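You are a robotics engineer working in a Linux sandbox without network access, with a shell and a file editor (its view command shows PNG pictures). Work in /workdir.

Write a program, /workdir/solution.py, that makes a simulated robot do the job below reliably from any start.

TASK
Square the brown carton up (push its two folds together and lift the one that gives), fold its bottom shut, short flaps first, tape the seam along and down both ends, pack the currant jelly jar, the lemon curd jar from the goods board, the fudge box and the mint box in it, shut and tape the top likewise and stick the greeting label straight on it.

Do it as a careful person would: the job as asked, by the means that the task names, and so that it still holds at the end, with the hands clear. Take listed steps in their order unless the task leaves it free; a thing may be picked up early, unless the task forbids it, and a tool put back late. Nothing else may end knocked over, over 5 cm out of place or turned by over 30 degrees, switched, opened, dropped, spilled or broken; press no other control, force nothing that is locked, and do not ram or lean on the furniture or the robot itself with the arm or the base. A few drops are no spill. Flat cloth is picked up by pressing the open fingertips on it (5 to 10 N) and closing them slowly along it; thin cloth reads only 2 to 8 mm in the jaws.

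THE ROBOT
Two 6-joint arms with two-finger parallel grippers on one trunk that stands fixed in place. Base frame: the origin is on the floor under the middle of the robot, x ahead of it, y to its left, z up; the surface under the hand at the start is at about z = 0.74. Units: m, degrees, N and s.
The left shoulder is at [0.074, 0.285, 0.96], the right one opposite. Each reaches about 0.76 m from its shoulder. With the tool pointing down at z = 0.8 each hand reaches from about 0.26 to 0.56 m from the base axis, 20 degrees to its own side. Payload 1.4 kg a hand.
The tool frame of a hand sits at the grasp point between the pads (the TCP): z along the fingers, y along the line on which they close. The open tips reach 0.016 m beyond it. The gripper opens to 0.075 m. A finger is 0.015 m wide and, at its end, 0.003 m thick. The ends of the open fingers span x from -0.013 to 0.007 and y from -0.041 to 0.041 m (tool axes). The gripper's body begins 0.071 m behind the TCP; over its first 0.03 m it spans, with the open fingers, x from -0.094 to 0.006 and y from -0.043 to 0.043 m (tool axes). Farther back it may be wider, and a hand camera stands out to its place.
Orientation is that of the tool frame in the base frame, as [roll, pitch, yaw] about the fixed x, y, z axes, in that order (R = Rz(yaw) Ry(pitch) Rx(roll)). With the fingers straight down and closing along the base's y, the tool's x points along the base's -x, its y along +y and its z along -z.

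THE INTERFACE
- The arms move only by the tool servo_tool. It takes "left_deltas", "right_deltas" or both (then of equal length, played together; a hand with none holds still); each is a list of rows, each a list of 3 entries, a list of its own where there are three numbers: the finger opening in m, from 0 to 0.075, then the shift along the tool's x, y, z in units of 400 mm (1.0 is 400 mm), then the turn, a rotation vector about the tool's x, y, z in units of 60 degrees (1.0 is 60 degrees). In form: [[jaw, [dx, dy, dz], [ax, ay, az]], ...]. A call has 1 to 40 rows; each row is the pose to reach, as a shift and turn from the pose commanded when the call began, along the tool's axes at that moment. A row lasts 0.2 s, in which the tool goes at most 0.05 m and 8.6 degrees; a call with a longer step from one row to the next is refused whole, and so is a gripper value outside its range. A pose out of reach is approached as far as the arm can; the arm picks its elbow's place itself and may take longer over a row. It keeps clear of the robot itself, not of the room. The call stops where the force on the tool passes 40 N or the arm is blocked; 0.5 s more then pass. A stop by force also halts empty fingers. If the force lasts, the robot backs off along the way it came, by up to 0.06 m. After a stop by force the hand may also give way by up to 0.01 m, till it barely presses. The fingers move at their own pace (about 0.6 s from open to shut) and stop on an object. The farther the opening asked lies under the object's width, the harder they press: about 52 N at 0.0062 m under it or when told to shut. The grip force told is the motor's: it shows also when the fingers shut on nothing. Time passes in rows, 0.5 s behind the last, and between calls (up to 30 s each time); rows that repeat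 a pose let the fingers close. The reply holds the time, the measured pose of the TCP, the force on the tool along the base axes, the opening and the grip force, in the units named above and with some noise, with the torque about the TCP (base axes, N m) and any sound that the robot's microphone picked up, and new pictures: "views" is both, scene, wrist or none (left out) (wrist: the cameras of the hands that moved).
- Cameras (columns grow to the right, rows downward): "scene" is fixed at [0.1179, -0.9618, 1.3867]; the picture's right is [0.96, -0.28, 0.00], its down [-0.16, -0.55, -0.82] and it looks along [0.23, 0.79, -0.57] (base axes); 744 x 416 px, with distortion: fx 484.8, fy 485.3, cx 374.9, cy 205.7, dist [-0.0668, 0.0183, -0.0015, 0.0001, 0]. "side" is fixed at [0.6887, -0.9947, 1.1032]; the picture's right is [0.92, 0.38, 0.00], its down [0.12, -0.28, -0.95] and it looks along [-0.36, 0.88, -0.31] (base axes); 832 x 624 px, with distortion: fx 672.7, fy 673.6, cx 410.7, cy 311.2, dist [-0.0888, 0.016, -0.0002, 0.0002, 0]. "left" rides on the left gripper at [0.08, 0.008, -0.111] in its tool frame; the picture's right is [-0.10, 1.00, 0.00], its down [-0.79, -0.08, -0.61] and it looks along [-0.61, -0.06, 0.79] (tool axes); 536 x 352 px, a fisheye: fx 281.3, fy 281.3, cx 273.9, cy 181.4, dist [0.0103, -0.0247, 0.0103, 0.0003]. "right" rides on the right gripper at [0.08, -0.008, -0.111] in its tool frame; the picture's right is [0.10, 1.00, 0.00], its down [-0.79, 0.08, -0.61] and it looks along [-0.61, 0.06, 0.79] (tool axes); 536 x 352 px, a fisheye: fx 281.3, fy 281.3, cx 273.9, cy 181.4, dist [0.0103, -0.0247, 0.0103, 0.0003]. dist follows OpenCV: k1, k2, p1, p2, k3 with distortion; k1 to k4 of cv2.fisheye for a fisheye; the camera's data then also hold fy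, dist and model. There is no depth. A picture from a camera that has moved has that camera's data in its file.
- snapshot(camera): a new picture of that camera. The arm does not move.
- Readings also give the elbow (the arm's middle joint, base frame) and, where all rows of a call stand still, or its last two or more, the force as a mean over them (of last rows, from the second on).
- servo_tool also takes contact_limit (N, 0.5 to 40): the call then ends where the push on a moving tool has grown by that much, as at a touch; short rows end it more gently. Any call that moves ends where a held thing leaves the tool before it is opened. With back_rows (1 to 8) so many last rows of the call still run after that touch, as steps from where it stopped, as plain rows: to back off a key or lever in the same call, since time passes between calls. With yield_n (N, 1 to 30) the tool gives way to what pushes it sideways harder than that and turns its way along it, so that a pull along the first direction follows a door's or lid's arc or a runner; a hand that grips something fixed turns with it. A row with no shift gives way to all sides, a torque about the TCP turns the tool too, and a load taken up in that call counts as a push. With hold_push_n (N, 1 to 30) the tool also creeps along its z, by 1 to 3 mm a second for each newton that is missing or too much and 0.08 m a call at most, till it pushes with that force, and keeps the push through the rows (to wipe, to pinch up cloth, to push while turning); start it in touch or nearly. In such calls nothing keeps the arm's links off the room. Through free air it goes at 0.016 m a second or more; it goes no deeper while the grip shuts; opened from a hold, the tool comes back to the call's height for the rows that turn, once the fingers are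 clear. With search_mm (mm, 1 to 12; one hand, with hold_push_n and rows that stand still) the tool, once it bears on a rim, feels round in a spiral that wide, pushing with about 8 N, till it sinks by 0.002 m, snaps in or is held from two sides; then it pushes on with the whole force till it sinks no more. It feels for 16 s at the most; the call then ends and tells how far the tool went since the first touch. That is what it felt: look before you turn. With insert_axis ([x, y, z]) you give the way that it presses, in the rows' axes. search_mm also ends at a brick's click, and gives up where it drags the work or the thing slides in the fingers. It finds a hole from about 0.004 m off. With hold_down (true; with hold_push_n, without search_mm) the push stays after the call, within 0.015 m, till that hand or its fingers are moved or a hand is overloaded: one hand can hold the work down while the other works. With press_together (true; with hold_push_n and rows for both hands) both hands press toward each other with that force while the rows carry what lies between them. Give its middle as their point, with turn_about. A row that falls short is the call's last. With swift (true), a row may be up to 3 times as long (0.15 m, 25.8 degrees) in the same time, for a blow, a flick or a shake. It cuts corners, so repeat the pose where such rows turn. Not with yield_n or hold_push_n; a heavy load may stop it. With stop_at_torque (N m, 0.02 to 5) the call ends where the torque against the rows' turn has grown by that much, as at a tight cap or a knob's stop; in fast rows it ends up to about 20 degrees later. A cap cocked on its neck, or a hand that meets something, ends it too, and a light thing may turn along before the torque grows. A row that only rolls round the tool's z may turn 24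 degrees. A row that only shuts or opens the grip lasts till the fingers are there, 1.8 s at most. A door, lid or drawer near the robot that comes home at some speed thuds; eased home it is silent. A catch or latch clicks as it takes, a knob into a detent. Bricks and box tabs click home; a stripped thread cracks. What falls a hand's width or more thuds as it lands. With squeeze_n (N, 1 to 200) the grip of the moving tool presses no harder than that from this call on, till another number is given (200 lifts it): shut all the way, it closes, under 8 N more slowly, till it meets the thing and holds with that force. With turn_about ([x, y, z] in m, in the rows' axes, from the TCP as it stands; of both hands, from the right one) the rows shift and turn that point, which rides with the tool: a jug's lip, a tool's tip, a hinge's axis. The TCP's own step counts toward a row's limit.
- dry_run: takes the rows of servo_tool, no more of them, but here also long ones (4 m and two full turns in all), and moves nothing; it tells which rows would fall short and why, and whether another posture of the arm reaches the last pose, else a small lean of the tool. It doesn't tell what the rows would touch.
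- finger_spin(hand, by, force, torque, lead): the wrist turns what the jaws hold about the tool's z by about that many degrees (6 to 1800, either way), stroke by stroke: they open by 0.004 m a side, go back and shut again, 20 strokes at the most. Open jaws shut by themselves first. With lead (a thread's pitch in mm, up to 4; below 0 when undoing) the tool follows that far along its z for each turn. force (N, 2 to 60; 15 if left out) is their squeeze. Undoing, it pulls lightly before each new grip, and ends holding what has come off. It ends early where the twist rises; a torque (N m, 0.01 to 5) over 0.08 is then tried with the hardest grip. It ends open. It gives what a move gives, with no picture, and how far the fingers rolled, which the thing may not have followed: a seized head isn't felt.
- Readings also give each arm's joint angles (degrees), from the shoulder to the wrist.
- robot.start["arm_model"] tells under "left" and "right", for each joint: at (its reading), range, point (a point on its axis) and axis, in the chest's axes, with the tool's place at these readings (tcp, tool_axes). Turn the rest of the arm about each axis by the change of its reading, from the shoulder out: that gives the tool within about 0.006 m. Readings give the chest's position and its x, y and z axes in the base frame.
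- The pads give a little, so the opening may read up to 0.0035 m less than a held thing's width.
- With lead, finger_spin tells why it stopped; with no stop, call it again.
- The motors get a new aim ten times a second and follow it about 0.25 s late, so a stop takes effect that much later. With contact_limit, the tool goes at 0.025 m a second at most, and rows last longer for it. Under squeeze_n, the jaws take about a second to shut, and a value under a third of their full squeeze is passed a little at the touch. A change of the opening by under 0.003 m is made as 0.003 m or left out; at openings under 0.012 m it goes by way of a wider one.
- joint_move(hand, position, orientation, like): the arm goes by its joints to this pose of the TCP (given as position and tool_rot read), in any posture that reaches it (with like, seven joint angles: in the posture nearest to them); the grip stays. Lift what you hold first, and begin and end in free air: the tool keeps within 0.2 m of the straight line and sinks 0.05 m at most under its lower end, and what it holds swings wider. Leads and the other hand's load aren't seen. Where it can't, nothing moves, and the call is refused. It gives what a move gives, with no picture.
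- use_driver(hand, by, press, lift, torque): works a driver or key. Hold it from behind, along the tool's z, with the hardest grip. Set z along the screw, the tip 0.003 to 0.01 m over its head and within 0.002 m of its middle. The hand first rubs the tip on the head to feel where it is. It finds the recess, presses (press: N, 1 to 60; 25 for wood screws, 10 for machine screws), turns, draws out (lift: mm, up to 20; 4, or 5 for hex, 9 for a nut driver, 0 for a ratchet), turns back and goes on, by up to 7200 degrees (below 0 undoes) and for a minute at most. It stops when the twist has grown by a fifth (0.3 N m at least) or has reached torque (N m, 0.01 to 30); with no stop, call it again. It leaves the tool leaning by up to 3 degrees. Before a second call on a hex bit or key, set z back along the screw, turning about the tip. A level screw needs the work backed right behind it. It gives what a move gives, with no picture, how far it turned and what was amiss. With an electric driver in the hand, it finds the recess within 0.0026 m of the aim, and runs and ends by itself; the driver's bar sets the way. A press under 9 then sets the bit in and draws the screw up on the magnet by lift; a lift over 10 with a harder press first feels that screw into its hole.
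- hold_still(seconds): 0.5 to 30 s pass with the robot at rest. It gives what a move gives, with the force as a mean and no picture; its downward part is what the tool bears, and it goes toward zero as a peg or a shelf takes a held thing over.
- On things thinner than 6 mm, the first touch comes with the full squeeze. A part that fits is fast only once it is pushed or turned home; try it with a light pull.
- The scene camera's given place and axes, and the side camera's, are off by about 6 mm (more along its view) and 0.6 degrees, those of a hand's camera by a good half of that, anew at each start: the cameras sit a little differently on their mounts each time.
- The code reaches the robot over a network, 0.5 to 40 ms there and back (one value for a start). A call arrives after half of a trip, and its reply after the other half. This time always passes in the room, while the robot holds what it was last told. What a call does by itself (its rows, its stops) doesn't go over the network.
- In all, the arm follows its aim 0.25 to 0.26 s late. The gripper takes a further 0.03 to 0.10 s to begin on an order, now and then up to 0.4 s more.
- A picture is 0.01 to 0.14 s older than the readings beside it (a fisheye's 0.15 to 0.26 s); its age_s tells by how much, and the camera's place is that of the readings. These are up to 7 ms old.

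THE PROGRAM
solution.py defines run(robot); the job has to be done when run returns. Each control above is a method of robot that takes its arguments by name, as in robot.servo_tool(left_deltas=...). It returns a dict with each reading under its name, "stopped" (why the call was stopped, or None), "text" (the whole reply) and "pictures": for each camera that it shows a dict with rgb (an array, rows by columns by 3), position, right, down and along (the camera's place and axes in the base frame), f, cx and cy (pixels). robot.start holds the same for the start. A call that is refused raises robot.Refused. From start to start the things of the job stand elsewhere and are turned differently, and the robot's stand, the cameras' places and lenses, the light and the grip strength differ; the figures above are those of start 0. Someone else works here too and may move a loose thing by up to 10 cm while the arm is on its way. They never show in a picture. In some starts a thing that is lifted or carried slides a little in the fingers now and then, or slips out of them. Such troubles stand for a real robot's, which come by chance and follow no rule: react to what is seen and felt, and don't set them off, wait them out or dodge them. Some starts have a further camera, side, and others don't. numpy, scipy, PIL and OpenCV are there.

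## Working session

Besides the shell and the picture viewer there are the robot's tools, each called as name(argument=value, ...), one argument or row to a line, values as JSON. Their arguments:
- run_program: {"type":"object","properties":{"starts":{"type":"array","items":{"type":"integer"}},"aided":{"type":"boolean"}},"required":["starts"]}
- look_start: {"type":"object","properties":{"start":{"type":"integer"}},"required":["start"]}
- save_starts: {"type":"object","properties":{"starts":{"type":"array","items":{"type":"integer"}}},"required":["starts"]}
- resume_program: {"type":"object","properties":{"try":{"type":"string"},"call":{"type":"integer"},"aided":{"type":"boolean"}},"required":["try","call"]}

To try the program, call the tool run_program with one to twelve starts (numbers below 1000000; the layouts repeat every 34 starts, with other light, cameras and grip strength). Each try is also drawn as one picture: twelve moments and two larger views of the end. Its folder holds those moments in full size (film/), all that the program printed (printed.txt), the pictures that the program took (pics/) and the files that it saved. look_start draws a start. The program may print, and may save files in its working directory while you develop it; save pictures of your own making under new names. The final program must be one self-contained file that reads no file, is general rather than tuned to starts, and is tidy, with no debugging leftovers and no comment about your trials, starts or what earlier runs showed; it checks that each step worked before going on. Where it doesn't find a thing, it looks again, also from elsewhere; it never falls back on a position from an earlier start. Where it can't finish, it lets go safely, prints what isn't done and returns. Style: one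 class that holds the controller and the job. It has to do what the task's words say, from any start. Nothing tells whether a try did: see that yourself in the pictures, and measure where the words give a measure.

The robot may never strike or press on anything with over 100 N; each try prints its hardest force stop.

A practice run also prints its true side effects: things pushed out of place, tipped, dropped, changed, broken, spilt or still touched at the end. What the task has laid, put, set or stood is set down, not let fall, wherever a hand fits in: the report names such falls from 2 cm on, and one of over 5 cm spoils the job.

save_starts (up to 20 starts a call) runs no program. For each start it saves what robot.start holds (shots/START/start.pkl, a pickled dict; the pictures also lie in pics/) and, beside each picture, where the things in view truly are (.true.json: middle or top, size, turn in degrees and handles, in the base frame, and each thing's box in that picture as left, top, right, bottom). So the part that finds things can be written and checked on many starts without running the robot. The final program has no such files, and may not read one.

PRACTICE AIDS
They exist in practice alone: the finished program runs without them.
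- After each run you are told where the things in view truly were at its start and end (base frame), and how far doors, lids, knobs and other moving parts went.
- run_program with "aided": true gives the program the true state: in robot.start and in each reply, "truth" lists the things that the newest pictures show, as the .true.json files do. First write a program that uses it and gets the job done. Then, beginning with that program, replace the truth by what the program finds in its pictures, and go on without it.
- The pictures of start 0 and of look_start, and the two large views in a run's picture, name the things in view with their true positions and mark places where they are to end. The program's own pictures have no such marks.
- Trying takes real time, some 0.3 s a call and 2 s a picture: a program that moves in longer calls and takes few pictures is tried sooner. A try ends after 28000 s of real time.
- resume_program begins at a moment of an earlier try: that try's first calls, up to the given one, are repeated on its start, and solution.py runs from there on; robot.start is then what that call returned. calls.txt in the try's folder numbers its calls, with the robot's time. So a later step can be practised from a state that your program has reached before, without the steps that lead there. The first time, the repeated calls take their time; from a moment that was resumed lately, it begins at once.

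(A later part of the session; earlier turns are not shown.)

```bash
cd /workdir; cat src/00_head.py src/10_kin.py src/20_move.py
```

```text
"""Erect, tape, pack, seal and label a carton with a two-armed robot.

All planning is done in true base coordinates. The joint readings carry constant offsets, which are
measured from overlapping pictures at the outset and are taken out of every reading and command.
"""
import itertools
import re
from types import SimpleNamespace

import cv2
import numpy as np
from scipy import sparse
from scipy.linalg import block_diag
from scipy.optimize import least_squares
from scipy.spatial.transform import Rotation

HANDS = ("left", "right")
SIDE = {"left": -1.0, "right": 1.0}
MATE = {"left": "right", "right": "left"}
TABLE = 0.74
EX, EY, UP = np.eye(3)
DOWN = np.diag([-1.0, 1.0, -1.0])

# The arm: link lengths (m), the forearm's crook, the TCP seen from the wrist's centre, joint ranges.
UPPER_ARM, FOREARM, WRIST, CROOK = 0.264, 0.2522, 0.074, np.radians(13.76)
SHOULDER_OUT, SHOULDER_Z = 0.02, 0.96
WRIST_TO_TCP = np.array([0.044, 0.0, 0.1662])
JOINT_RANGE = np.radians([[-148, 173], [-88, 118], [2, 175], [-88, 88], [2, 178], [-118, 118]])
WORKING_RANGE = np.radians([[-110, 120], [-88, 118], [30, 175], [-88, 88], [12, 168], [-118, 118]])
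JOINT_STIFFNESS = np.array([80.0, 80.0, 80.0, 10.0, 10.0, 10.0])
JOINT_FLEX = np.radians([0.0, 0.04, 0.04, 0.45, 0.9, 0.0])
JOINT_PLAY = np.radians([0.13, 0.04, 0.02, 0.02, 0.04, 0.03])
JOINT_LAG = np.radians([0.17, 0.45, 0.43, 0.33, 0.3, 0.3])
GREATEST_LEAD = np.array([0.082, np.radians(13.3)])
TIP, FINGERTIPS = 0.015, 14
ARM_DOUBT = np.r_[np.radians([1.5, 0.6, 0.6, 3, 3, 4]), [0.01] * 3, [0.015] * 3, [0.003, 0.003, 0.006], [0.005] * 3]
VIEW_DOUBT = np.array([0.0007] * 3 + [0.002] * 3)
OPEN = 0.075

REST = {"left": (-25, 5, 100, 55, 90, 0), "right": (-35, 5, 100, 55, 90, 0)}

# Postures (degrees) high over the table whose pictures overlap and tell the joints' offsets apart.
SURVEY = {
    "left": [(46, 22, 110, 69, 131, 6), (32, 29, 80, 73, 113, -91), (31, 22, 94, 48, 81, -92),
             (40, 10, 133, -16, 111, -95), (26, -20, 97, 74, 123, -64), (-33, 22, 116, 76, 45, -11),
             (21, 31, 87, 71, 85, 96), (37, -22, 110, 66, 57, 71), (13, 5, 138, -10, 71, 94)],
    "right": [(-35, 13, 128, 6, 47, 68), (-11, 33, 94, 68, 46, 89), (-15, 33, 82, 70, 101, 87),
              (-21, 25, 107, 76, 50, -22), (58, -32, 107, 76, 89, 91), (-19, -24, 103, 73, 120, -70),
              (-2, 12, 134, -11, 133, -76), (21, 7, 126, 12, 131, -91), (16, 33, 75, 70, 115, -84)],
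}


class Unfinished(Exception):
    """A step did not work and cannot be mended."""


def unit(v):
    v = np.asarray(v, float)
    return v / np.linalg.norm(v, axis=-1, keepdims=True)


def rotation(vector):
    return Rotation.from_rotvec(np.asarray(vector, float)).as_matrix()


def rotvec(matrix):
    return Rotation.from_matrix(matrix).as_rotvec()


def spin(axis, degrees):
    """Rotation about coordinate axis 0, 1 or 2; degrees may be an array."""
    a = np.radians(degrees)
    out = np.zeros(np.shape(a) + (3, 3))
    i, j = (axis + 1) % 3, (axis + 2) % 3
    out[..., axis, axis] = 1
    out[..., i, i] = out[..., j, j] = np.cos(a)
    out[..., j, i] = np.sin(a)
    out[..., i, j] = -np.sin(a)
    return out


def pose(position=(0, 0, 0), matrix=np.eye(3)):
    position, matrix = np.asarray(position, float), np.asarray(matrix, float)
    out = np.zeros(np.broadcast_shapes(position.shape[:-1], matrix.shape[:-2]) + (4, 4))
    out[..., :3, :3], out[..., :3, 3], out[..., 3, 3] = matrix, position, 1
    return out


def inverse(frame):
    return np.linalg.inv(frame)


def place(frame, points):
    """Points given in a frame, or in each of several frames, in the parent frame."""
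    points = np.asarray(points, float)
    shift = frame[..., :3, 3] if points.ndim == 1 else frame[..., None, :3, 3]
    return points @ np.swapaxes(frame[..., :3, :3], -1, -2) + shift


def shifted(frame, by):
    out = np.array(frame)
    out[..., :3, 3] += by
    return out


def backed(tool, by):
    """Tool poses drawn back along their fingers."""
    return shifted(tool, -by * tool[..., :3, 2])


def blend(a, b, t):
    turn = rotation(rotvec(b[:3, :3] @ a[:3, :3].T) * t)
    return pose(a[:3, 3] + (b[:3, 3] - a[:3, 3]) * t, turn @ a[:3, :3])


def aim(z, x):
    """Tool axes with the fingers along z and the flat side as near to x as that allows."""
    z = unit(z)
    y = unit(np.cross(z, x))
    return np.stack([np.cross(y, z), y, np.broadcast_to(z, y.shape)], -1)


def attitude(yaw=0.0, pitch=0.0, roll=0.0, lean=0.0):
    """Tool axes: fingers down, pitched toward the heading yaw, leaned sideways, rolled about themselves."""
    return spin(2, yaw) @ spin(1, -np.asarray(pitch)) @ spin(0, lean) @ DOWN @ spin(2, roll)


def tip_at(point, axes):
    """Tool pose that has the fingertips at a point."""
    return pose(np.asarray(point, float) - TIP * axes[..., 2], axes)


def heading(v):
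    return np.degrees(np.arctan2(v[1], v[0]))


def wrap(degrees, period=360.0):
    return (degrees + period / 2) % period - period / 2


def options(*values):
    """All combinations of some values, one array for each."""
    return np.array(np.meshgrid(*values, indexing="ij"), float).reshape(len(values), -1)


def lattice(*values):
    return options(*values).T


def block(frame, size, rounding=0.0, seamless=()):
    """A box about a frame, its upright edges rounded; at its seamless ends (1, -1 along z) no edge shows."""
    return SimpleNamespace(frame=frame, half=np.asarray(size, float) / 2, rounding=rounding, seamless=seamless)


def brick(centre, size):
    return block(pose(centre), size)


def disc(centre, diameter, height):
    return block(pose(centre), [diameter, diameter, height], diameter / 2)


STANCES = attitude(*options(np.arange(-180, 180, 15), np.arange(5, 66, 10), np.arange(-180, 180, 30)))

# A colour has a hue where its tones, less those of the table's wood, give over 1 with these weights.
HUES = {"red": (3.3, 0, 0), "yellow": (0, -2.5, 0), "green": (-2.5, -1.5, 0), "blue": (-0.8, 1.6, 0),
        "white": (0, 1.5, 3)}
JAR = [disc([0, 0, 0.035], 0.0515, 0.0705), disc([0, 0, 0.071], 0.044, 0.002)]
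BOX = [brick([0, 0, 0.021], [0.05, 0.07, 0.042]), brick([0, 0, 0.0418], [0.042, 0.034, 0.0006])]
BOARD = 0.008
ROLLER, ROLLER_RADIUS = np.array([0.1055, -0.06, 0.029]), 0.013
GUN_BALLS = np.array([(0.028 * np.cos(a), 0.028 * np.sin(a), 0.029, 0.03) for a in np.radians(np.arange(0, 360, 60))]
                     + [(0.065, -0.035, 0.029, 0.03), (0.1055, -0.06, 0.042, 0.015), (0.1055, -0.06, 0.016, 0.015)]
                     + [(x, -0.025, 0.029, 0.02) for x in (-0.12, -0.15, -0.175)])

# Each thing's parts about the middle of its foot, points of a telling hue, and the turn that leaves it alike.
SHAPES = {
    "tape gun": ([disc([0, 0, 0.029], 0.108, 0.048), disc([0, 0, 0.029], 0.074, 0.051),
                  disc(ROLLER, 0.026, 0.052), brick([-0.124, -0.025, 0.029], [0.127, 0.021, 0.031])],
                 [("red", (0.022, 0, 0.055)), ("red", (-0.022, 0, 0.055)), ("red", (-0.125, -0.025, 0.04))], 360),
    "label": ([brick([0, 0, 0.0745], [0.114, 0.076, 0.001])],
              [("red", (0.047, 0.031, 0.075)), ("white", (0.028, 0, 0.075)), ("white", (-0.032, 0, 0.075))], 180),
    "fudge box": (BOX, [("green", (0, 0.026, 0.04)), ("green", (0, -0.026, 0.04))], 180),
    "mint box": (BOX, [("blue", (0, 0.026, 0.04)), ("blue", (0, -0.026, 0.04))], 180),
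    "currant jelly jar": (JAR, [("red", (0, 0, 0.02))], 0),
    "lemon curd jar": (JAR, [("yellow", (0, 0, 0.025))], 0),
    "goods board": ([brick([0, 0, BOARD / 2], [0.18, 0.18, BOARD])], [], 90),
}
GOODS = ("currant jelly jar", "lemon curd jar", "fudge box", "mint box")

# Where the goods go in the carton's frame: the jars share one end, so that the other end's flap can be bent far in.
SLOTS = dict(zip(GOODS, [(-0.072, -0.032), (-0.072, 0.032), (0.035, -0.037), (0.035, 0.034)]))

# The carton's frame: x along the seam toward the right wall, y toward the front wall, z toward the top.
LENGTH, WIDTH, HEIGHT, CARD, FLAP = 0.21, 0.15, 0.101, 0.0035, 0.076
HINGE = {"left": 0.047, "right": 0.047, "front": 0.0515, "back": 0.0515}
OPPOSITE = {"left": "right", "right": "left", "front": "back", "back": "front"}
ENDS = {"bottom": -1, "top": 1}
FLAT, SPRUNG, RELAXED, SHUT = 88.0, 15.0, 7.0, 0.0528
GRIPPED, SETTING_TIME = 55, 15
SURE = 0.45
HOLDING = 8.5
SEAM_END, FIRST_LEAN, LAST_LEAN = 0.097, 15, 50


class CartonPacker:
    """The controller and the job."""

    def __init__(self, robot):
        self.robot = robot
        self.reply = robot.start
        self.base = {h: np.array([0.06, -0.3 * SIDE[h], 0.0]) for h in HANDS}
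        self.offset = {h: np.zeros(6) for h in HANDS}
        self.stand = {h: np.eye(4) for h in HANDS}
        self.load = {h: None for h in HANDS}
        self.sense = {h: np.zeros(6) for h in HANDS}
        self.push = {h: np.zeros(3) for h in HANDS}
        self.bearing = {h: TIP * UP for h in HANDS}
        self.sent = {h: self.read_pose(h) for h in HANDS}
        self.goal = {h: self.joints(h) for h in HANDS}
        self.trim = {h: np.zeros(6) for h in HANDS}
        self.jaw = {h: OPEN for h in HANDS}
        self.sounds = []
        self.mount = {}
        self.fixed = {}
        self.wood = {}
        self.at = {}
        self.packed = ()
        self.taped = ()
        self.gun_home = None
        self.shear = FLAT
        self.bends = {key: 0.0 for key in itertools.product(ENDS, HINGE)}
        self.obstacles = {
            "table": block(pose([0.6, 0, TABLE - 0.1]), [0.9, 2.0, 0.2]),
            "plate": block(pose([0.04, 0, 0.851]), [0.264, 1.0, 0.076]),
            "left shoulder": block(pose(self.base["left"] + 0.92 * UP), [0.15, 0.15, 0.16], 0.075),
            "right shoulder": block(pose(self.base["right"] + 0.92 * UP), [0.15, 0.15, 0.16], 0.075),
            "mast": block(pose([0.0, 0, 1.3]), [0.07, 0.07, 0.9], 0.035),
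        }

    # ------------------------------------------------------------------ kinematics

    def chain(self, hand, q):
        """Tool pose, joint places and joint axes for joint angles of any leading shape."""
        q = np.asarray(q, float)
        side, d = SIDE[hand], np.degrees(q)
        turn = spin(2, side * d[..., 0])
        out, across = turn[..., 0], turn[..., 1]

        def link(length, angle):
            return length * (np.sin(angle)[..., None] * out + np.cos(angle)[..., None] * UP)

        shoulder = self.base[hand] + SHOULDER_OUT * out + SHOULDER_Z * UP
        elbow = shoulder + link(UPPER_ARM, q[..., 1])
        wrist = elbow + link(FOREARM, q[..., 1] + q[..., 2] - CROOK)
        centre = wrist + link(WRIST, q[..., 1:4].sum(-1))
        pitched = turn @ spin(1, d[..., 1:4].sum(-1) - 180)
        axes = pitched @ spin(0, side * (90 - d[..., 4])) @ DOWN @ spin(2, side * d[..., 5])
        places = np.stack([shoulder - SHOULDER_OUT * out, shoulder, elbow, wrist, centre, centre], -2)
        turns = np.stack([side * turn[..., 2], across, across, across, -side * pitched[..., 0], side * axes[..., 2]], -2)
        stand = self.stand[hand]
        return stand @ pose(centre + axes @ WRIST_TO_TCP, axes), place(stand, places), turns @ stand[:3, :3].T

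    def forward(self, hand, q):
        return self.chain(hand, q)[0]

    def solve(self, hand, tool):
        """Joint angles for tool poses, and how far (degrees) they stay inside their ranges."""
        tool = inverse(self.stand[hand]) @ tool
        side, axes = SIDE[hand], tool[..., :3, :3]
        centre = tool[..., :3, 3] - axes @ WRIST_TO_TCP - self.base[hand]
        azimuth = np.arctan2(centre[..., 1], centre[..., 0])
        local = np.swapaxes(spin(2, np.degrees(azimuth)), -1, -2) @ axes
        q5 = np.arccos(np.clip(side * local[..., 1, 2], -1, 1))
        pitch = np.arctan2(local[..., 0, 2], local[..., 2, 2]) % (2 * np.pi)
        r = np.hypot(centre[..., 0], centre[..., 1]) - SHOULDER_OUT - WRIST * np.sin(pitch)
        z = centre[..., 2] - SHOULDER_Z - WRIST * np.cos(pitch)
        cosine = (r * r + z * z - UPPER_ARM ** 2 - FOREARM ** 2) / (2 * UPPER_ARM * FOREARM)
        bend = np.arccos(np.clip(cosine, -1, 1))
        q2 = np.arctan2(r, z) - np.arctan2(FOREARM * np.sin(bend), UPPER_ARM + FOREARM * np.cos(bend))
        rest = spin(1, np.degrees(pitch) - 180) @ spin(0, side * (90 - np.degrees(q5))) @ DOWN
        roll = np.swapaxes(rest, -1, -2) @ local
        q6 = side * np.arctan2(roll[..., 1, 0], roll[..., 0, 0])
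        q = np.stack([side * azimuth, q2, bend + CROOK, pitch - q2 - bend - CROOK, q5, q6], -1)
        read = q - self.offset[hand]
        margin = np.degrees(np.minimum(read - WORKING_RANGE[:, 0], WORKING_RANGE[:, 1] - read).min(-1))
        return q, margin - 200 * np.maximum(cosine - 1, 0)

    def jacobian(self, hand, q):
        tool, places, turns = self.chain(hand, q)
        return np.vstack([np.cross(turns, tool[:3, 3] - places).T, turns.T])

    def read_pose(self, hand):
        turn = Rotation.from_euler("xyz", self.reply[hand + "_tool_rot"], degrees=True)
        return pose(self.reply[hand + "_position"], turn.as_matrix())

    def joints(self, hand):
        """True joint angles now."""
        read = self.solve(hand, self.stand[hand] @ self.read_pose(hand))[0]
        return read + self.offset[hand] + self.give(hand, read)

    def give(self, hand, q):
        """What the joints yield beyond their motors, to weight and to play."""
        tool, places, turns = self.chain(hand, q)
        weights = [(1.2, (places[1] + places[2]) / 2, 1), (1.0, (places[2] + places[3]) / 2, 2),
                   (0.6, places[4], 3), (0.8, place(tool, [-0.03, 0, -0.1]), 5)]
        torque = sum(-9.81 * mass * np.cross(turns, centre - places)[:, 2] * (np.arange(6) <= last)
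                     for mass, centre, last in weights)
        return JOINT_FLEX * (torque - self.burden(hand, q)) - JOINT_PLAY * self.sense[hand]

    def burden(self, hand, q):
        """Joint torques that bear the hand's load and make its push."""
        tool, places, turns = self.chain(hand, q)
        forces = [(self.push[hand], self.bearing[hand])]
        if self.load[hand] is not None:
            forces.append((9.81 * self.load[hand].mass * UP, self.load[hand].centre))
        return sum(np.cross(turns, place(tool, point) - places) @ force for force, point in forces)

    def tool(self, hand):
        """True tool pose now."""
        return self.forward(hand, self.joints(hand))

    def aimed(self, hand):
        """The tool pose last asked for."""
        return self.forward(hand, self.goal[hand])

    def width(self, hand):
        return self.reply[hand + "_width"]

    # ------------------------------------------------------------------ clearance

    @staticmethod
    def hand_balls(jaw):
        """Balls (x, y, z, radius in tool axes) that cover the gripper; the fingertips come first."""
        finger = [(0, 0.0015, 0.012, 0.003), (-0.004, 0.0015, 0.004, 0.004), (0.002, 0.002, -0.008, 0.004),
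                  (-0.018, 0.002, -0.008, 0.004), (0, 0.003, -0.022, 0.006), (-0.015, 0.003, -0.022, 0.006),
< truncated lines 337-364 >
...[..., :2] + box.rounding
        flat = np.linalg.norm(np.maximum(flat, 0), axis=-1) + np.minimum(flat.max(-1), 0) - box.rounding
        return np.hypot(np.maximum(flat, 0), np.maximum(p[..., 2], 0)) + np.minimum(np.maximum(flat, p[..., 2]), 0)

    def clearance(self, hand, q, jaw=None, skip=0, ignore=(), other=True, extra=()):
        """Least distance of an arm from the obstacles and the other arm; skip leaves out the first balls."""
        centres, radii = self.arm_balls(hand, q, jaw, skip)
        boxes = [box for name, box in self.obstacles.items() if not name.startswith(tuple(ignore))] + list(extra)
        gap = np.min([(self.distance(centres, box) - radii).min(-1) for box in boxes], 0)
        return gap if other is False else np.minimum(gap, self.apart(hand, centres, radii, other))

    def apart(self, hand, centres, radii, other=True):
        """Least distance of an arm's balls from the other arm, as it stands or at given joint angles."""
        theirs, sizes = self.arm_balls(MATE[hand], self.goal[MATE[hand]] if other is True else other, skip=FINGERTIPS)
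        big, large = radii > 0.009, sizes > 0.009
        gaps = np.linalg.norm(centres[..., big, None, :] - theirs[..., None, large, :], axis=-1)
        return (gaps - radii[big, None] - sizes[large]).min((-1, -2)) - 0.01

    def fitting(self, tools, solids, jaw, skip=0):
        """Least distance of the gripper alone from some solids."""
        balls = self.hand_balls(jaw)[skip:]
        centres = place(tools, balls[:, :3])
        return np.min([(self.distance(centres, solid) - balls[:, 3]).min(-1) for solid in solids], 0)

    def choose(self, hand, tools, cost=0.0, enough=0.02, **options):
        """Index and worth (m of clearance, roughly) of the best of several pose sequences [option, step]."""
        q, margin = self.solve(hand, tools)
        margin = margin.min(-1)
        jump = np.degrees(np.abs(np.diff(q, axis=1)).max((1, 2), initial=0))
        ease = np.minimum(margin - 10, 0) * 0.0012 - 0.2 * (margin < 1.5) - (jump > 120)
        cost, enough = np.broadcast_to(cost, ease.shape), np.broadcast_to(enough, ease.shape)
        hope = ease + enough - cost
        order = np.argsort(-hope)
        best, worth = order[0], -np.inf
        for start in range(0, min(len(order), 1200), 30):
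            part = order[start:start + 30]
            if hope[part[0]] <= worth:
                break
            total = ease[part] - cost[part] + np.minimum(self.clearance(hand, q[part], **options).min(-1), enough[part])
            if total.max() > worth:
                best, worth = part[np.argmax(total)], total.max()
        return best, worth + cost[best]

    def stance(self, hand, points, axes=STANCES, cost=0.0, enough=0.015, **options):
        """Of several attitudes, the one in which the shut fingertips best reach a row of points, and its worth."""
        tools = np.stack([tip_at(point, axes) for point in points], 1)
        best, worth = self.choose(hand, tools, cost, enough, **{"jaw": 0, "skip": FINGERTIPS, **options})
        return axes[best], worth

    def route(self, hand, target, **options):
        """Joint-space corners of a clear way from the present goal to the target joints."""
        ends = np.array([self.goal[hand], target])
        gaps, tips = self.clearance(hand, ends, **options), self.forward(hand, ends)[:, :3, 3]
        low = np.minimum(WORKING_RANGE[:, 0] + self.offset[hand] + 0.05, ends.min(0))
        high = np.maximum(WORKING_RANGE[:, 1] + self.offset[hand] - 0.05, ends.max(0))
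        rng = np.random.default_rng(0)

        def advance(a, b, room):
            """How far the straight way from a to b is clear; close to either end less room will do."""
            q = np.linspace(a, b, int(np.abs(b - a).max() / 0.04) + 2)
            away = np.linalg.norm(self.forward(hand, q)[:, None, :3, 3] - tips, axis=-1)
            want = np.minimum(room, (gaps - 0.002 + 0.15 * away).min(1))
            blocked = np.flatnonzero(self.clearance(hand, q, **options) < want)
            return b if not len(blocked) else q[max(blocked[0] - 2, 0)]

        def backed_off(q, back, up):
            tool = self.forward(hand, q)
            moved, margin = self.solve(hand, shifted(tool, up * UP - back * tool[:3, 2]))
            return moved if margin > 1 else q

        def searched(room):
            steps = [(0, 0.04), (0.04, 0), (0.03, 0.08), (0.1, 0), (0.04, 0.15), (0.06, 0.24)]
            trees = [[[q]] + [[q, advance(q, backed_off(q, *step), room)] for step in steps] for q in ends]
            for first, last in sorted(itertools.product(*trees), key=lambda ways: len(ways[0]) + len(ways[1])):
                if advance(first[-1], last[-1], room) is last[-1]:
                    return first + last[::-1]
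            for turn in range(400):
                wish = np.clip(ends[0] + (ends[1] - ends[0]) * rng.uniform(0, 1, 6) + rng.normal(0, 0.5, 6), low, high)
                for tree in trees[::1 if turn % 2 else -1]:
                    way = min(tree, key=lambda way: np.linalg.norm((way[-1] - wish) * [3, 3, 2, 1, 1, 0.6]))
                    wish, aimed = advance(way[-1], wish, room), wish
                    tree.append(way + [wish])
                if wish is aimed:
                    return trees[0][-1] + trees[1][-1][-2::-1]
            return None

        for room in (0.025, 0.012):
            corners = searched(room)
            if corners:
                way = [corners.pop(0)]
                while corners:
                    last = max(i for i, q in enumerate(corners) if i == 0 or advance(way[-1], q, room) is q)
                    way, corners = way + [corners[last]], corners[last + 1:]
                return way
        raise Unfinished(f"the {hand} arm has no clear way")
    # ------------------------------------------------------------------ motion

    def command(self, hand, q):
        """The pose to send so that the soft arm comes to rest at the true joint angles q."""
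        lead = self.burden(hand, q) / JOINT_STIFFNESS
        strain = np.linalg.norm((self.jacobian(hand, q) @ lead).reshape(2, 3), axis=1) / GREATEST_LEAD
        q = (q - self.offset[hand] - self.give(hand, q) + self.trim[hand] + JOINT_LAG * self.sense[hand]
             + lead / max(1, *strain))
        q = np.clip(q, JOINT_RANGE[:, 0] + 0.01, JOINT_RANGE[:, 1] - 0.01)
        return inverse(self.stand[hand]) @ self.forward(hand, q)

    def play(self, paths, hold=0, push=None, **options):
        """Run joint paths of equal length, a row for each entry; False if the robot stopped short.

        push gives for each hand the force (N) that it is to exert by the end, or a list of forces along the way.
        """
        rows = {}
        for hand, path in paths.items():
            rows[hand], last = [], self.goal[hand]
            forces = np.vstack([self.push[hand], (push or {}).get(hand, self.push[hand])])
            for k, q in enumerate(list(path) + [path[-1]] * hold):
                at = (len(forces) - 1) * (k + 1) / len(path)
                self.push[hand] = np.array([np.interp(at, np.arange(len(forces)), part) for part in forces.T])
                self.sense[hand] = np.clip(self.sense[hand] + (q - last) / JOINT_LAG, -1, 1)
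                rows[hand].append(self.command(hand, q))
                last = q
        if not self.send(rows, **options):
            return False
        for hand, path in paths.items():
            self.goal[hand] = path[-1]
        return True

    def send(self, rows, last_jaw=None, **options):
        """Run rows of commanded poses; with last_jaw the fingers change their opening only at the end."""
        rows = self.thinned(rows)
        count = len(next(iter(rows.values())))
        size = -(-count // -(-count // 40))
        for first in range(0, count, size):
            deltas = {}
            for hand, poses in rows.items():
                local = inverse(self.sent[hand]) @ np.array(poses[first:first + size])
                deltas[hand + "_deltas"] = []
                for k, step in enumerate(local, first):
                    if last_jaw is not None and k >= count - 3:
                        self.jaw[hand] = last_jaw
                    turn = np.degrees(rotvec(step[:3, :3]))
                    deltas[hand + "_deltas"].append([float(self.jaw[hand]), (step[:3, 3] / 0.4).tolist(), (turn / 60).tolist()])
            self.reply = self.robot.servo_tool(**deltas, **options)
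            for line in re.findall("heard: (.*)", self.reply["text"]):
                self.sounds += re.findall("[a-z]+", line)
            if self.reply["stopped"] or "out of reach" in self.reply["text"]:
                self.resync(HANDS if self.reply["stopped"] else rows)
                return False
            for hand in rows:
                self.sent[hand] = rows[hand][first:first + size][-1]
        return True

    def thinned(self, rows):
        """The same rows with more put in wherever a step is longer than the robot takes."""
        out = {hand: [] for hand in rows}
        last = {hand: self.sent[hand] for hand in rows}
        for step in zip(*rows.values()):
            step = dict(zip(rows, step))
            count = max(self.row_count(last[hand], step[hand], 0.245, 42) for hand in rows)
            for hand in rows:
                out[hand] += [blend(last[hand], step[hand], (i + 1) / count) for i in range(count)]
            last = step
        return out

    @staticmethod
    def row_count(a, b, speed, turn_speed):
        shift = np.linalg.norm(b[:3, 3] - a[:3, 3]) / speed
        turn = np.degrees(np.linalg.norm(rotvec(b[:3, :3] @ a[:3, :3].T))) / turn_speed
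        return max(1, int(np.ceil(max(shift, turn) / 0.2 - 1e-6)))

    def resync(self, hands):
        """After a stop the robot's aim is unknown: set it anew where the arms have come to rest."""
        for hand in hands:
            self.push[hand], self.trim[hand], self.sense[hand] = np.zeros(3), np.zeros(6), np.zeros(6)
            self.goal[hand] = self.joints(hand)
            anew = self.sent[hand] = self.command(hand, self.goal[hand])
            angles = Rotation.from_matrix(anew[:3, :3]).as_euler("xyz", degrees=True)
            try:
                self.reply = self.robot.joint_move(hand=hand, position=anew[:3, 3].tolist(), orientation=angles.tolist(),
                                                   like=list(self.reply[hand + "_joint angles"]))
            except self.robot.Refused:
                self.sent[hand] = self.read_pose(hand)

    def line(self, left=None, right=None, speed=0.1, turn_speed=35, **options):
        """Move through tool poses in straight pieces; given both, the hands keep in step."""
        stops = {h: np.reshape(p, (-1, 4, 4)) for h, p in zip(HANDS, (left, right)) if p is not None}
        paths, last = {h: [] for h in stops}, {h: self.aimed(h) for h in stops}
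        for step in zip(*stops.values()):
            step = dict(zip(stops, step))
            count = max(self.row_count(last[h], step[h], speed, turn_speed) for h in stops)
            for h in stops:
                q, margin = self.solve(h, np.array([blend(last[h], step[h], (i + 1) / count) for i in range(count)]))
                if margin.min() < -6:
                    raise Unfinished(f"a place is out of the {h} arm's reach")
                paths[h] += list(q)
            last = step
        return self.play(paths, **options)

    def sweep(self, corners, speed=0.22, **options):
        """Move one or both arms through joint-space corners."""
        paths = {}
        for hand, points in corners.items():
            q = np.vstack([np.linspace(a, b, 30)[1:] for a, b in zip(points, points[1:])])
            q = np.vstack([points[0], q])
            tools = self.forward(hand, q)
            shift = np.linalg.norm(np.diff(tools[:, :3, 3], axis=0), axis=1) / speed
            turn = np.linalg.norm(rotvec(tools[1:, :3, :3] @ np.swapaxes(tools[:-1, :3, :3], 1, 2)), axis=1) / 0.68
            paths[hand] = (q, np.r_[0, np.cumsum(np.maximum(shift, turn) + 1e-9)])
        count = int(max(clock[-1] for _, clock in paths.values()) / 0.2) + 1
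        return self.play({hand: np.array([np.interp(np.linspace(0, clock[-1], count + 1)[1:], clock, q[:, j])
                                          for j in range(6)]).T for hand, (q, clock) in paths.items()}, **options)

    def go(self, hand, tool, jaw=None, speed=0.22, hold=0, **options):
        """Bring a hand to a pose by a way that keeps clear of all obstacles."""
        target, margin = self.solve(hand, tool)
        if margin < -2:
            raise Unfinished(f"a place is out of the {hand} arm's reach")
        widest = self.jaw[hand] if jaw is None else max(jaw, self.jaw[hand])
        corners = self.route(hand, target, jaw=widest, **options)
        self.trim[hand] = np.zeros(6)
        if not self.sweep({hand: corners}, speed, hold=2 if jaw not in (None, self.jaw[hand]) else hold, last_jaw=jaw):
            raise Unfinished(f"the {hand} arm was stopped on its way")

    def settle(self, *hands, within=0.002, tries=2):
        """Shake the joints' friction out of free hands until they stand where they were asked to."""
        for attempt in range(tries):
            off = [h for h in hands if np.linalg.norm(self.miss(h)) > within]
            if not off:
                return
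            rows = {}
            for hand in off:
                self.trim[hand] += 0.6 * (self.goal[hand] - self.joints(hand)) * (attempt > 0)
                way = np.where(self.sense[hand] < 0, -1, 1)
                self.sense[hand] = np.zeros(6)
                rows[hand] = [self.command(hand, self.goal[hand] - size * way * JOINT_LAG)
                              for size in (2.3, -2.3, 1.8, -1.5, 1.2, -1.0, 0)]
            self.send(rows)

    def lean(self, rows=4, **push):
        """Let standing hands exert forces."""
        return self.play({hand: [self.goal[hand]] * rows for hand in push}, push=push)

    def miss(self, hand):
        """How far the point that bears on the work stands from where it was asked to."""
        return place(self.tool(hand), self.bearing[hand]) - place(self.aimed(hand), self.bearing[hand])

    def grip(self, hand, jaw, rows=4, **options):
        self.jaw[hand] = jaw
        self.play({hand: [self.goal[hand]]}, hold=rows - 1, **options)
        return self.width(hand)

    def rest(self, *hands):
        """Take hands out of the way, high on their own sides."""
        for hand in hands:
            self.go(hand, self.forward(hand, np.radians(REST[hand])))

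    def make_way(self, hand, tools):
        """Send the other arm to rest if it stands near poses that this one is to take."""
        if self.apart(hand, *self.arm_balls(hand, self.solve(hand, tools)[0])).min() < 0.06:
            self.rest(MATE[hand])

    def point(self, hand, local=TIP * UP):
        """Where a point of the tool is now."""
        return place(self.tool(hand), local)
```

View /workdir/runs/078_start27/film.png

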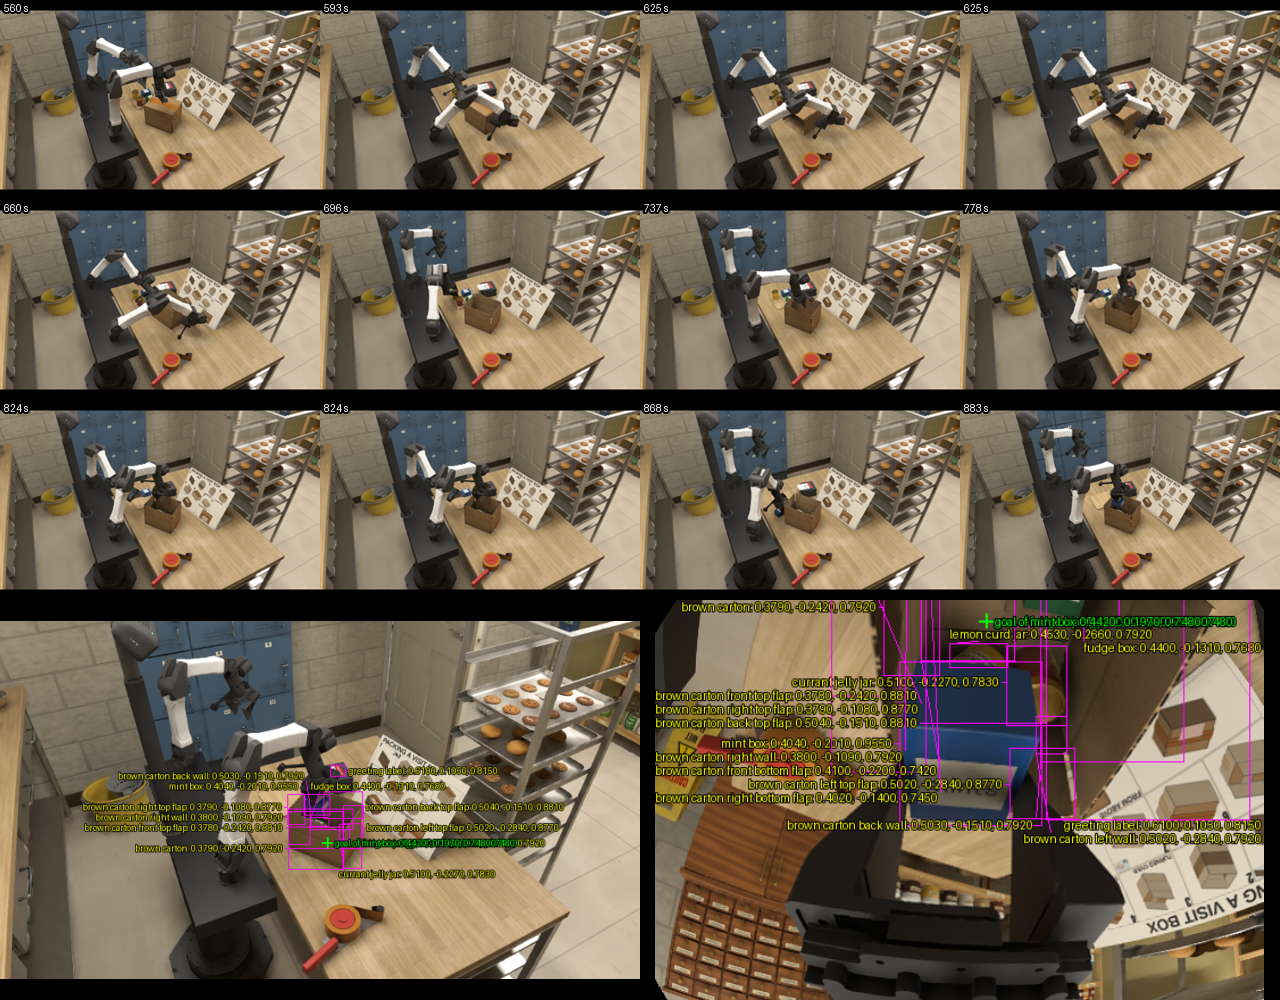

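```bash
cd /workdir; cat src/80_pack.py; sed -n 92,128p src/10_kin.py; grep -n "" runs/078_start27/log.txt | sed -n '55,150p' | cut -c1-150
```

```text
    # ------------------------------------------------------------------ packing

    def plan_move(self, name, hand, spots, costs):
        """How a hand is to take one of the goods and set it down at the best of some frames, which may lean."""
        jar = name.endswith("jar")
        pitches = np.arange(-20, 51, 7)
        grips = pose((0.056 if jar else 0.042) * UP, spin(2, 90) @ attitude(0, pitches))
        turns = spin(2, np.arange(0, 360, 15 if jar else 180))
        takes = self.at[name] @ pose(matrix=turns)[:, None] @ grips
        chosen = [self.choose(hand, np.stack([backed(tools, 0.07), tools, shifted(tools, 0.05 * UP)], 1), 0, 0.008,
                              jaw=OPEN, ignore=[name, "goods board"], other=False) for tools in np.swapaxes(takes, 0, 1)]
        tools = (spots[:, None] @ grips).reshape(-1, 4, 4)
        rise = 0.19 if self.within_carton(spots[0]) else 0.05
        tools = np.stack([shifted(tools, z * UP) for z in (0, 0.03, 0.06, 0.1, rise)], 1)
        enough = np.tile([worth for _, worth in chosen], len(spots))
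        able = np.flatnonzero(self.solve(hand, tools)[1].min(1) + 1000 * np.minimum(enough, 0) > 1)
        if not len(able):
            return SimpleNamespace(worth=-1.0)
        near = [box for key, box in self.obstacles.items() if key.startswith(("carton",) + self.packed)]
        enough = np.minimum(enough[able], self.fitting(tools[able], near, 0.061 if jar else 0.058).min(1) + 0.003)
        cost = (np.reshape(costs, (-1, 1)) + 0.00002 * np.abs(pitches)).ravel()[able]
        best, worth = self.choose(hand, tools[able], cost, enough, jaw=0.06, other=False,
                                  ignore=(name, "carton", "goods board") + self.packed)
        spot, k = divmod(able[best], len(grips))
        turn = pose(matrix=turns[chosen[k][0]])
        return SimpleNamespace(hand=hand, grip=turn @ grips[k], spot=spots[spot] @ inverse(turn), worth=worth, rise=rise)

    def within_carton(self, frame):
        return (np.abs(place(inverse(self.at["carton"]), frame[:3, 3]))[:2] < [LENGTH / 2, WIDTH / 2]).all()

    def plan_packing(self, name):
        """Into the carton at once if a hand reaches both places, else to where the right hand can take over."""
        jar = name.endswith("jar")
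        x, y, yaw, lean = options([0, 0.006, 0.012] if jar else [-0.02, -0.01, 0, 0.01, 0.02], [-0.005, 0, 0.005], np.arange(0, 360, 15 if jar else 90),
                                  [-14, -7, 0, 7, 14])
        floor = TABLE + 2 * CARD - self.at["carton"][2, 3] + 0.026 * np.abs(np.sin(np.radians(lean)))
        spots = self.at["carton"] @ pose(np.c_[x + SLOTS[name][0], y + SLOTS[name][1], floor], spin(2, yaw) @ spin(1, lean))
        rim = self.outline(self.parts(name), 0.012)[0]
        near = [box for key, box in self.obstacles.items() if key.startswith(self.packed + tuple(f"carton {s}" for s in HINGE))]
        gap = np.min([self.distance(place(spots, rim), box).min(-1) for box in near], 0)
        costs = 0.0002 * np.abs(lean) + 0.05 * np.hypot(x * jar, y) + np.maximum(0.008 - gap, 0)
        plans = [self.plan_move(name, hand, spots[gap > 0.002], costs[gap > 0.002]) for hand in HANDS]
        plan = max(plans, key=lambda plan: plan.worth + 0.002 * (plan is plans[1]))
        if plan.worth > 0 or np.linalg.norm((self.at[name][:3, 3] - self.base["right"])[:2]) < 0.47:
            return plan
        x, y, yaw = options(np.arange(max(self.edge + 0.05, 0.26), 0.55, 0.02), np.arange(-0.3, 0.13, 0.02),
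                            [0] if jar else [75, 90, 105, 255, 270, 285])
        spots = np.c_[x, y, 0 * x + TABLE]
        board = self.distance(spots + 0.004 * UP, block(self.at["goods board"], [0.18, 0.18, 1]))
        spots[:, 2] += BOARD * (board < 0)
        room = np.minimum(self.room((spots + 0.03 * UP)[:, None], (name, "goods board")) - 0.035, np.abs(board) + 0.01 * (board < 0))
        costs = 0.2 * np.maximum(np.hypot(x - 0.06, y + 0.3) - 0.43, 0) + np.maximum(0.045 - room, 0) - 0.01 * y
        order = np.argsort(costs)[:40]
        turns = spin(2, np.arange(0, 360, 30) if jar else [0])
        spots = pose(spots[order, None], spin(2, yaw[order])[:, None] @ turns).reshape(-1, 4, 4)
        return self.plan_move(name, "left", spots, np.repeat(costs[order], len(turns)))

    def pack(self, name):
        """Put one of the goods into the carton."""
        jar = name.endswith("jar")
        width, height = (0.053, 0.072) if jar else (0.05, 0.042)
        balls = np.c_[lattice([0], [-0.01, 0.01] if not jar else [0], [0.025, height - 0.022]), [0.028] * (4 - 2 * jar)]
        for attempt in range(6):
            self.bring("top", 0.04, 14)
            plan = self.reach_for(name, lambda: self.feasible(self.plan_packing(name), f"reach the {name}"), OPEN, 0.07)
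            hand, tool = plan.hand, self.at[name] @ plan.grip
            if not self.grasp(hand, tool, width, 25, 0.07):
                continue
            self.take(name, hand, inverse(plan.grip), 0.25 if jar else 0.08, balls, (0, 0, height / 2))
            self.line(**{hand: shifted(tool, 0.05 * UP)}, speed=0.08)
            tool, level = plan.spot @ plan.grip, pose(plan.spot[:3, 3], spin(2, heading(plan.spot[:3, 0])))
            if not self.within_carton(plan.spot):
                self.put_down(hand, plan.spot, OPEN, 0.07)
                continue
            self.make_way(hand, shifted(tool, plan.rise * UP))
            self.go(hand, shifted(tool, plan.rise * UP), speed=0.18)
            self.line(**{hand: shifted(tool, 0.11 * UP)}, speed=0.08)
            self.settle(hand)
            self.line(**{hand: shifted(tool, 0.012 * UP)}, speed=0.05)
            self.line(**{hand: shifted(tool, -0.003 * UP)}, speed=0.02, hold=1)
            if self.miss(hand)[2] > 0.015:
                self.line(**{hand: shifted(tool, plan.rise * UP)}, speed=0.06)
                raise Unfinished(f"the {name} does not go down into the carton")
            self.load[hand] = None
            self.grip(hand, 0, 2)
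            self.grip(hand, width + 0.008)
            self.line(**{hand: [shifted(tool, z * UP) for z in (0.05, 0.16)]}, speed=0.08)
            self.note(name, level)
            self.packed += (name,)
            return self.inspect(self.at["carton"])
        raise Unfinished(f"the {name} cannot be packed")

    @staticmethod
    def feasible(plan, what):
        if plan.worth < -0.05:
            raise Unfinished(f"the arms cannot {what}")
        return plan
    @staticmethod
    def hand_balls(jaw):
        """Balls (x, y, z, radius in tool axes) that cover the gripper; the fingertips come first."""
        finger = [(0, 0.0015, 0.012, 0.003), (-0.004, 0.0015, 0.004, 0.004), (0.002, 0.002, -0.008, 0.004),
                  (-0.018, 0.002, -0.008, 0.004), (0, 0.003, -0.022, 0.006), (-0.015, 0.003, -0.022, 0.006),
                  (-0.031, 0.003, -0.022, 0.006)]
        finger += [(x, 0.009, -0.04, 0.009) for x in (-0.003, -0.025, -0.047)]
        finger += [(x, 0.019, -0.058, 0.01) for x in np.linspace(-0.004, -0.084, 5)]
        balls = [(x, s * (jaw / 2 + y), z, r) for x, y, z, r in finger for s in (-1, 1)]
        balls += [(x, y, -0.07, 0.012) for x in np.linspace(-0.006, -0.082, 4) for y in (-0.032, 0, 0.032)]
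        balls += [(-0.085, 0, -0.097, 0.015)] + [(-0.044, 0, z, 0.031) for z in (-0.1, -0.13, -0.16)]
        balls += [(x, 0, -0.122, 0.009) for x in (0, 0.02, 0.04, 0.06)] + [(0.087, 0, -0.12, 0.02)]
        return np.array(balls)

    def arm_balls(self, hand, q, jaw=None, skip=0):
        """Centres and radii of balls that cover the hand, its load and the arm."""
        tool, places, turns = self.chain(hand, q)
        local = self.hand_balls(self.jaw[hand] if jaw is None else jaw)[skip:]
        if self.load[hand] is not None:
            local = np.vstack([local, self.load[hand].balls])
        centres = place(tool, local[:, :3])
        shoulder, elbow, wrist, centre = (places[..., i, :] for i in range(1, 5))
        motor = -SIDE[hand] * turns[..., 4, :]
        arm = [(centre + 0.045 * motor, 0.036), (centre + 0.068 * motor, 0.035), (wrist, 0.045),
               ((wrist + centre) / 2, 0.035), ((shoulder + elbow) / 2, 0.04)]
        arm += [(elbow + (wrist - elbow) * t, 0.05) for t in (0, 0.25, 0.5, 0.75)]
        return (np.concatenate([centres, np.stack([p for p, _ in arm], -2)], -2),
                np.r_[local[:, 3], [r for _, r in arm]])

    @staticmethod
    def distance(points, box):
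        p = np.abs((points - box.frame[:3, 3]) @ box.frame[:3, :3]) - box.half
        flat = p[..., :2] + box.rounding
        flat = np.linalg.norm(np.maximum(flat, 0), axis=-1) + np.minimum(flat.max(-1), 0) - box.rounding
        return np.hypot(np.maximum(flat, 0), np.maximum(p[..., 2], 0)) + np.minimum(np.maximum(flat, p[..., 2]), 0)

    def clearance(self, hand, q, jaw=None, skip=0, ignore=(), other=True, extra=()):
55:[286] 708s pack:2028 r[496 -242 982] e[2 -0 -2] o15/3 r1 w53.3 
56:[287] 709s pack:2029 r[495 -243 905] e[0 -1 1] o8/2 r0 w53.3 
57:[288] 712s pack:2031 r[496 -242 807] e[1 -0 1] o7/1 r0 w53.3 
58:[289] 714s pack:2032 r[496 -242 793] e[1 -0 2] o6/1 r0 w53.3 
59:[290] 714s pack:2037 r[496 -242 792] e[2 0 2] o8/1 r0 w53.3 
60:[291] 716s pack:2038 r[496 -242 791] e[1 0 1] o7/1 r0 w61.3 
61:[292] 718s pack:2039 r[494 -243 950] e[-1 -1 -4] o9/1 r0 w61.3 
62:[293] 724s lookout:1123 l[369 -51 909] e[0 0 -1] o4/1 r0 w0.0 
63:[295] 726s lookout:1123 r[406 -290 968] e[-2 -0 -2] o2/0 r1 w31.4 
64:[296] 726s inspect(2) [437 -194 793] 124 err [-5 1 1] [-0 -0 -1] shear 2/1 fit 0.49 
65:[296] 726s real 260 cpu 30 CK s6
66:[297] 737s rest:618 l[359 439 970] e[1 -3 1] o4/1 r0 w0.0 
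67:[298] 743s reach_for:1149 r[363 141 862] e[3 3 3] o6/1 r1 w74.6 
68:[302] 749s grasp:1489 r[361 151 793] e[0 1 4] o9/1 r0 w74.6 
69:[304] 753s grasp:1491 r[360 150 790] e[-1 -0 1] o2/0 r0 w53.0 
70:[305] 755s pack:2022 r[361 150 842] e[0 -1 3] o17/2 r0 w53.0 
71:[306] 762s pack:2028 r[445 -267 980] e[-1 -1 -3] o13/2 r1 w53.0 
72:[307] 763s pack:2029 r[446 -267 905] e[1 -1 2] o4/1 r0 w53.0 
73:[308] 766s pack:2031 r[444 -271 807] e[-1 -5 2] o4/1 r2 w52.9 
74:[309] 767s pack:2032 r[444 -271 796] e[-1 -5 5] o4/1 r1 w52.9 
75:[310] 768s pack:2037 r[444 -271 795] e[-1 -5 5] o9/1 r1 w52.9 
76:[311] 770s pack:2038 r[444 -270 791] e[-2 -4 1] o5/1 r1 w61.0 
77:[312] 773s pack:2039 r[444 -269 952] e[-1 -3 -2] o7/1 r1 w61.0 
78:[313] 778s lookout:1123 l[367 -51 908] e[-1 -2 -2] o4/1 r0 w0.0 
79:[315] 780s lookout:1123 r[332 -237 960] e[-1 -0 1] o2/1 r0 w36.0 
80:[316] 780s inspect(2) [436 -194 793] 124 err [-6 2 0] [0 -0 -1] shear 2/1 fit 0.63 
81:[316] 780s real 332 cpu 36 CK s7
82:[317] 787s rest:618 l[359 440 969] e[1 -1 0] o5/1 r0 w0.0 
83:[318] 791s reach_for:1149 r[440 57 838] e[-1 -0 -5] o7/1 r0 w75.0 
84:[322] 796s grasp:1489 r[464 61 782] e[3 2 6] o6/0 r1 w75.0 
85:[324] 801s grasp:1491 r[460 59 775] e[-1 -1 -0] o3/0 r0 w49.8 
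86:[325] 802s pack:2022 r[464 61 835] e[3 2 9] o1/0 r1 w49.8 
87:[326] 807s pack:2028 r[437 -144 964] e[-0 -1 -4] o8/2 r1 w49.8 
88:[327] 809s pack:2029 r[436 -144 887] e[-1 -1 -0] o3/0 r0 w49.8 
89:[328] 812s pack:2031 r[437 -143 793] e[0 0 4] o6/1 r1 w49.8 
90:[329] 813s pack:2032 r[437 -138 789] e[-0 6 15] o19/2 r2 w49.8 
91:[330] 814s pack:2037 r[437 -135 788] e[-1 9 14] o22/3 r3 w49.8 
92:[331] 816s pack:2038 r[435 -135 788] e[-2 8 14] o21/3 r2 w57.4 
93:[332] 818s pack:2039 r[436 -142 936] e[-1 1 -2] o7/1 r1 w57.8 
94:[333] 824s lookout:1123 l[366 -48 908] e[-1 -0 -2] o3/0 r0 w0.0 
95:[335] 828s lookout:1123 r[329 -245 952] e[-0 1 -3] o1/1 r0 w22.8 
96:[336] 828s inspect(2) [436 -194 793] 124 err [-7 1 1] [-0 -0 -1] shear 2/1 fit 0.56 
97:[336] 828s real 403 cpu 41 CK s8
98:[337] 837s reach_for:1149 l[432 145 841] e[0 -1 -0] o2/0 r0 w74.9 
99:[339] 839s grasp:1489 l[458 146 777] e[-0 -1 1] o4/0 r0 w74.9 
100:[340] 841s grasp:1491 l[460 145 778] e[2 -2 2] o3/0 r0 w49.7 
101:[341] 842s pack:2022 l[458 148 823] e[-0 1 -3] o12/2 r0 w49.7 
102:[342] 844s put_down:1736 l[330 -39 801] e[-0 -0 3] o3/0 r0 w49.7 
103:[343] 846s put_down:1738 l[329 -39 771] e[-1 -0 1] o4/0 r0 w49.7 
104:[344] 847s put_down:1740 l[330 -39 771] e[0 -0 2] o11/1 r0 w49.7 
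105:[345] 849s leave:1499 l[329 -39 769] e[-0 -0 1] o6/1 r0 w74.6 
106:[346] 850s leave:1500 l[304 -44 831] e[-0 1 -2] o8/1 r1 w74.6 
107:[347] 854s rest:618 l[357 439 970] e[-1 -2 2] o3/0 r0 w74.6 
108:[348] 858s reach_for:1149 r[304 -47 831] e[-0 -2 -2] o2/1 r0 w75.0 
109:[352] 864s grasp:1489 r[325 -43 767] e[-1 -4 -1] o3/1 r1 w75.0 
110:[354] 868s grasp:1491 r[326 -39 769] e[0 -0 1] o1/0 r0 w49.7 
111:[355] 870s pack:2022 r[327 -40 817] e[1 -1 -1] o10/1 r0 w49.7 
112:[356] 874s pack:2028 r[401 -207 963] e[-1 -2 -2] o1/1 r1 w49.7 
113:[357] 875s pack:2029 r[402 -206 885] e[-0 -1 -0] o2/0 r0 w49.7 
114:[358] 878s pack:2031 r[410 -196 804] e[8 9 17] o25/4 r3 w49.6 
115:[359] 879s pack:2032 r[406 -186 795] e[3 19 23] o34/6 r5 w49.7 
116:[360] 883s pack:2034 r[401 -205 963] e[-1 0 -2] o9/2 r1 w49.7 
117:[360] 883s FAILED packing the mint box Unfinished('the mint box does not go down into the carton') ['<lambda>:2125', 'pack:2035']
118:[360] 883s real 488 cpu 43 CK failed
```

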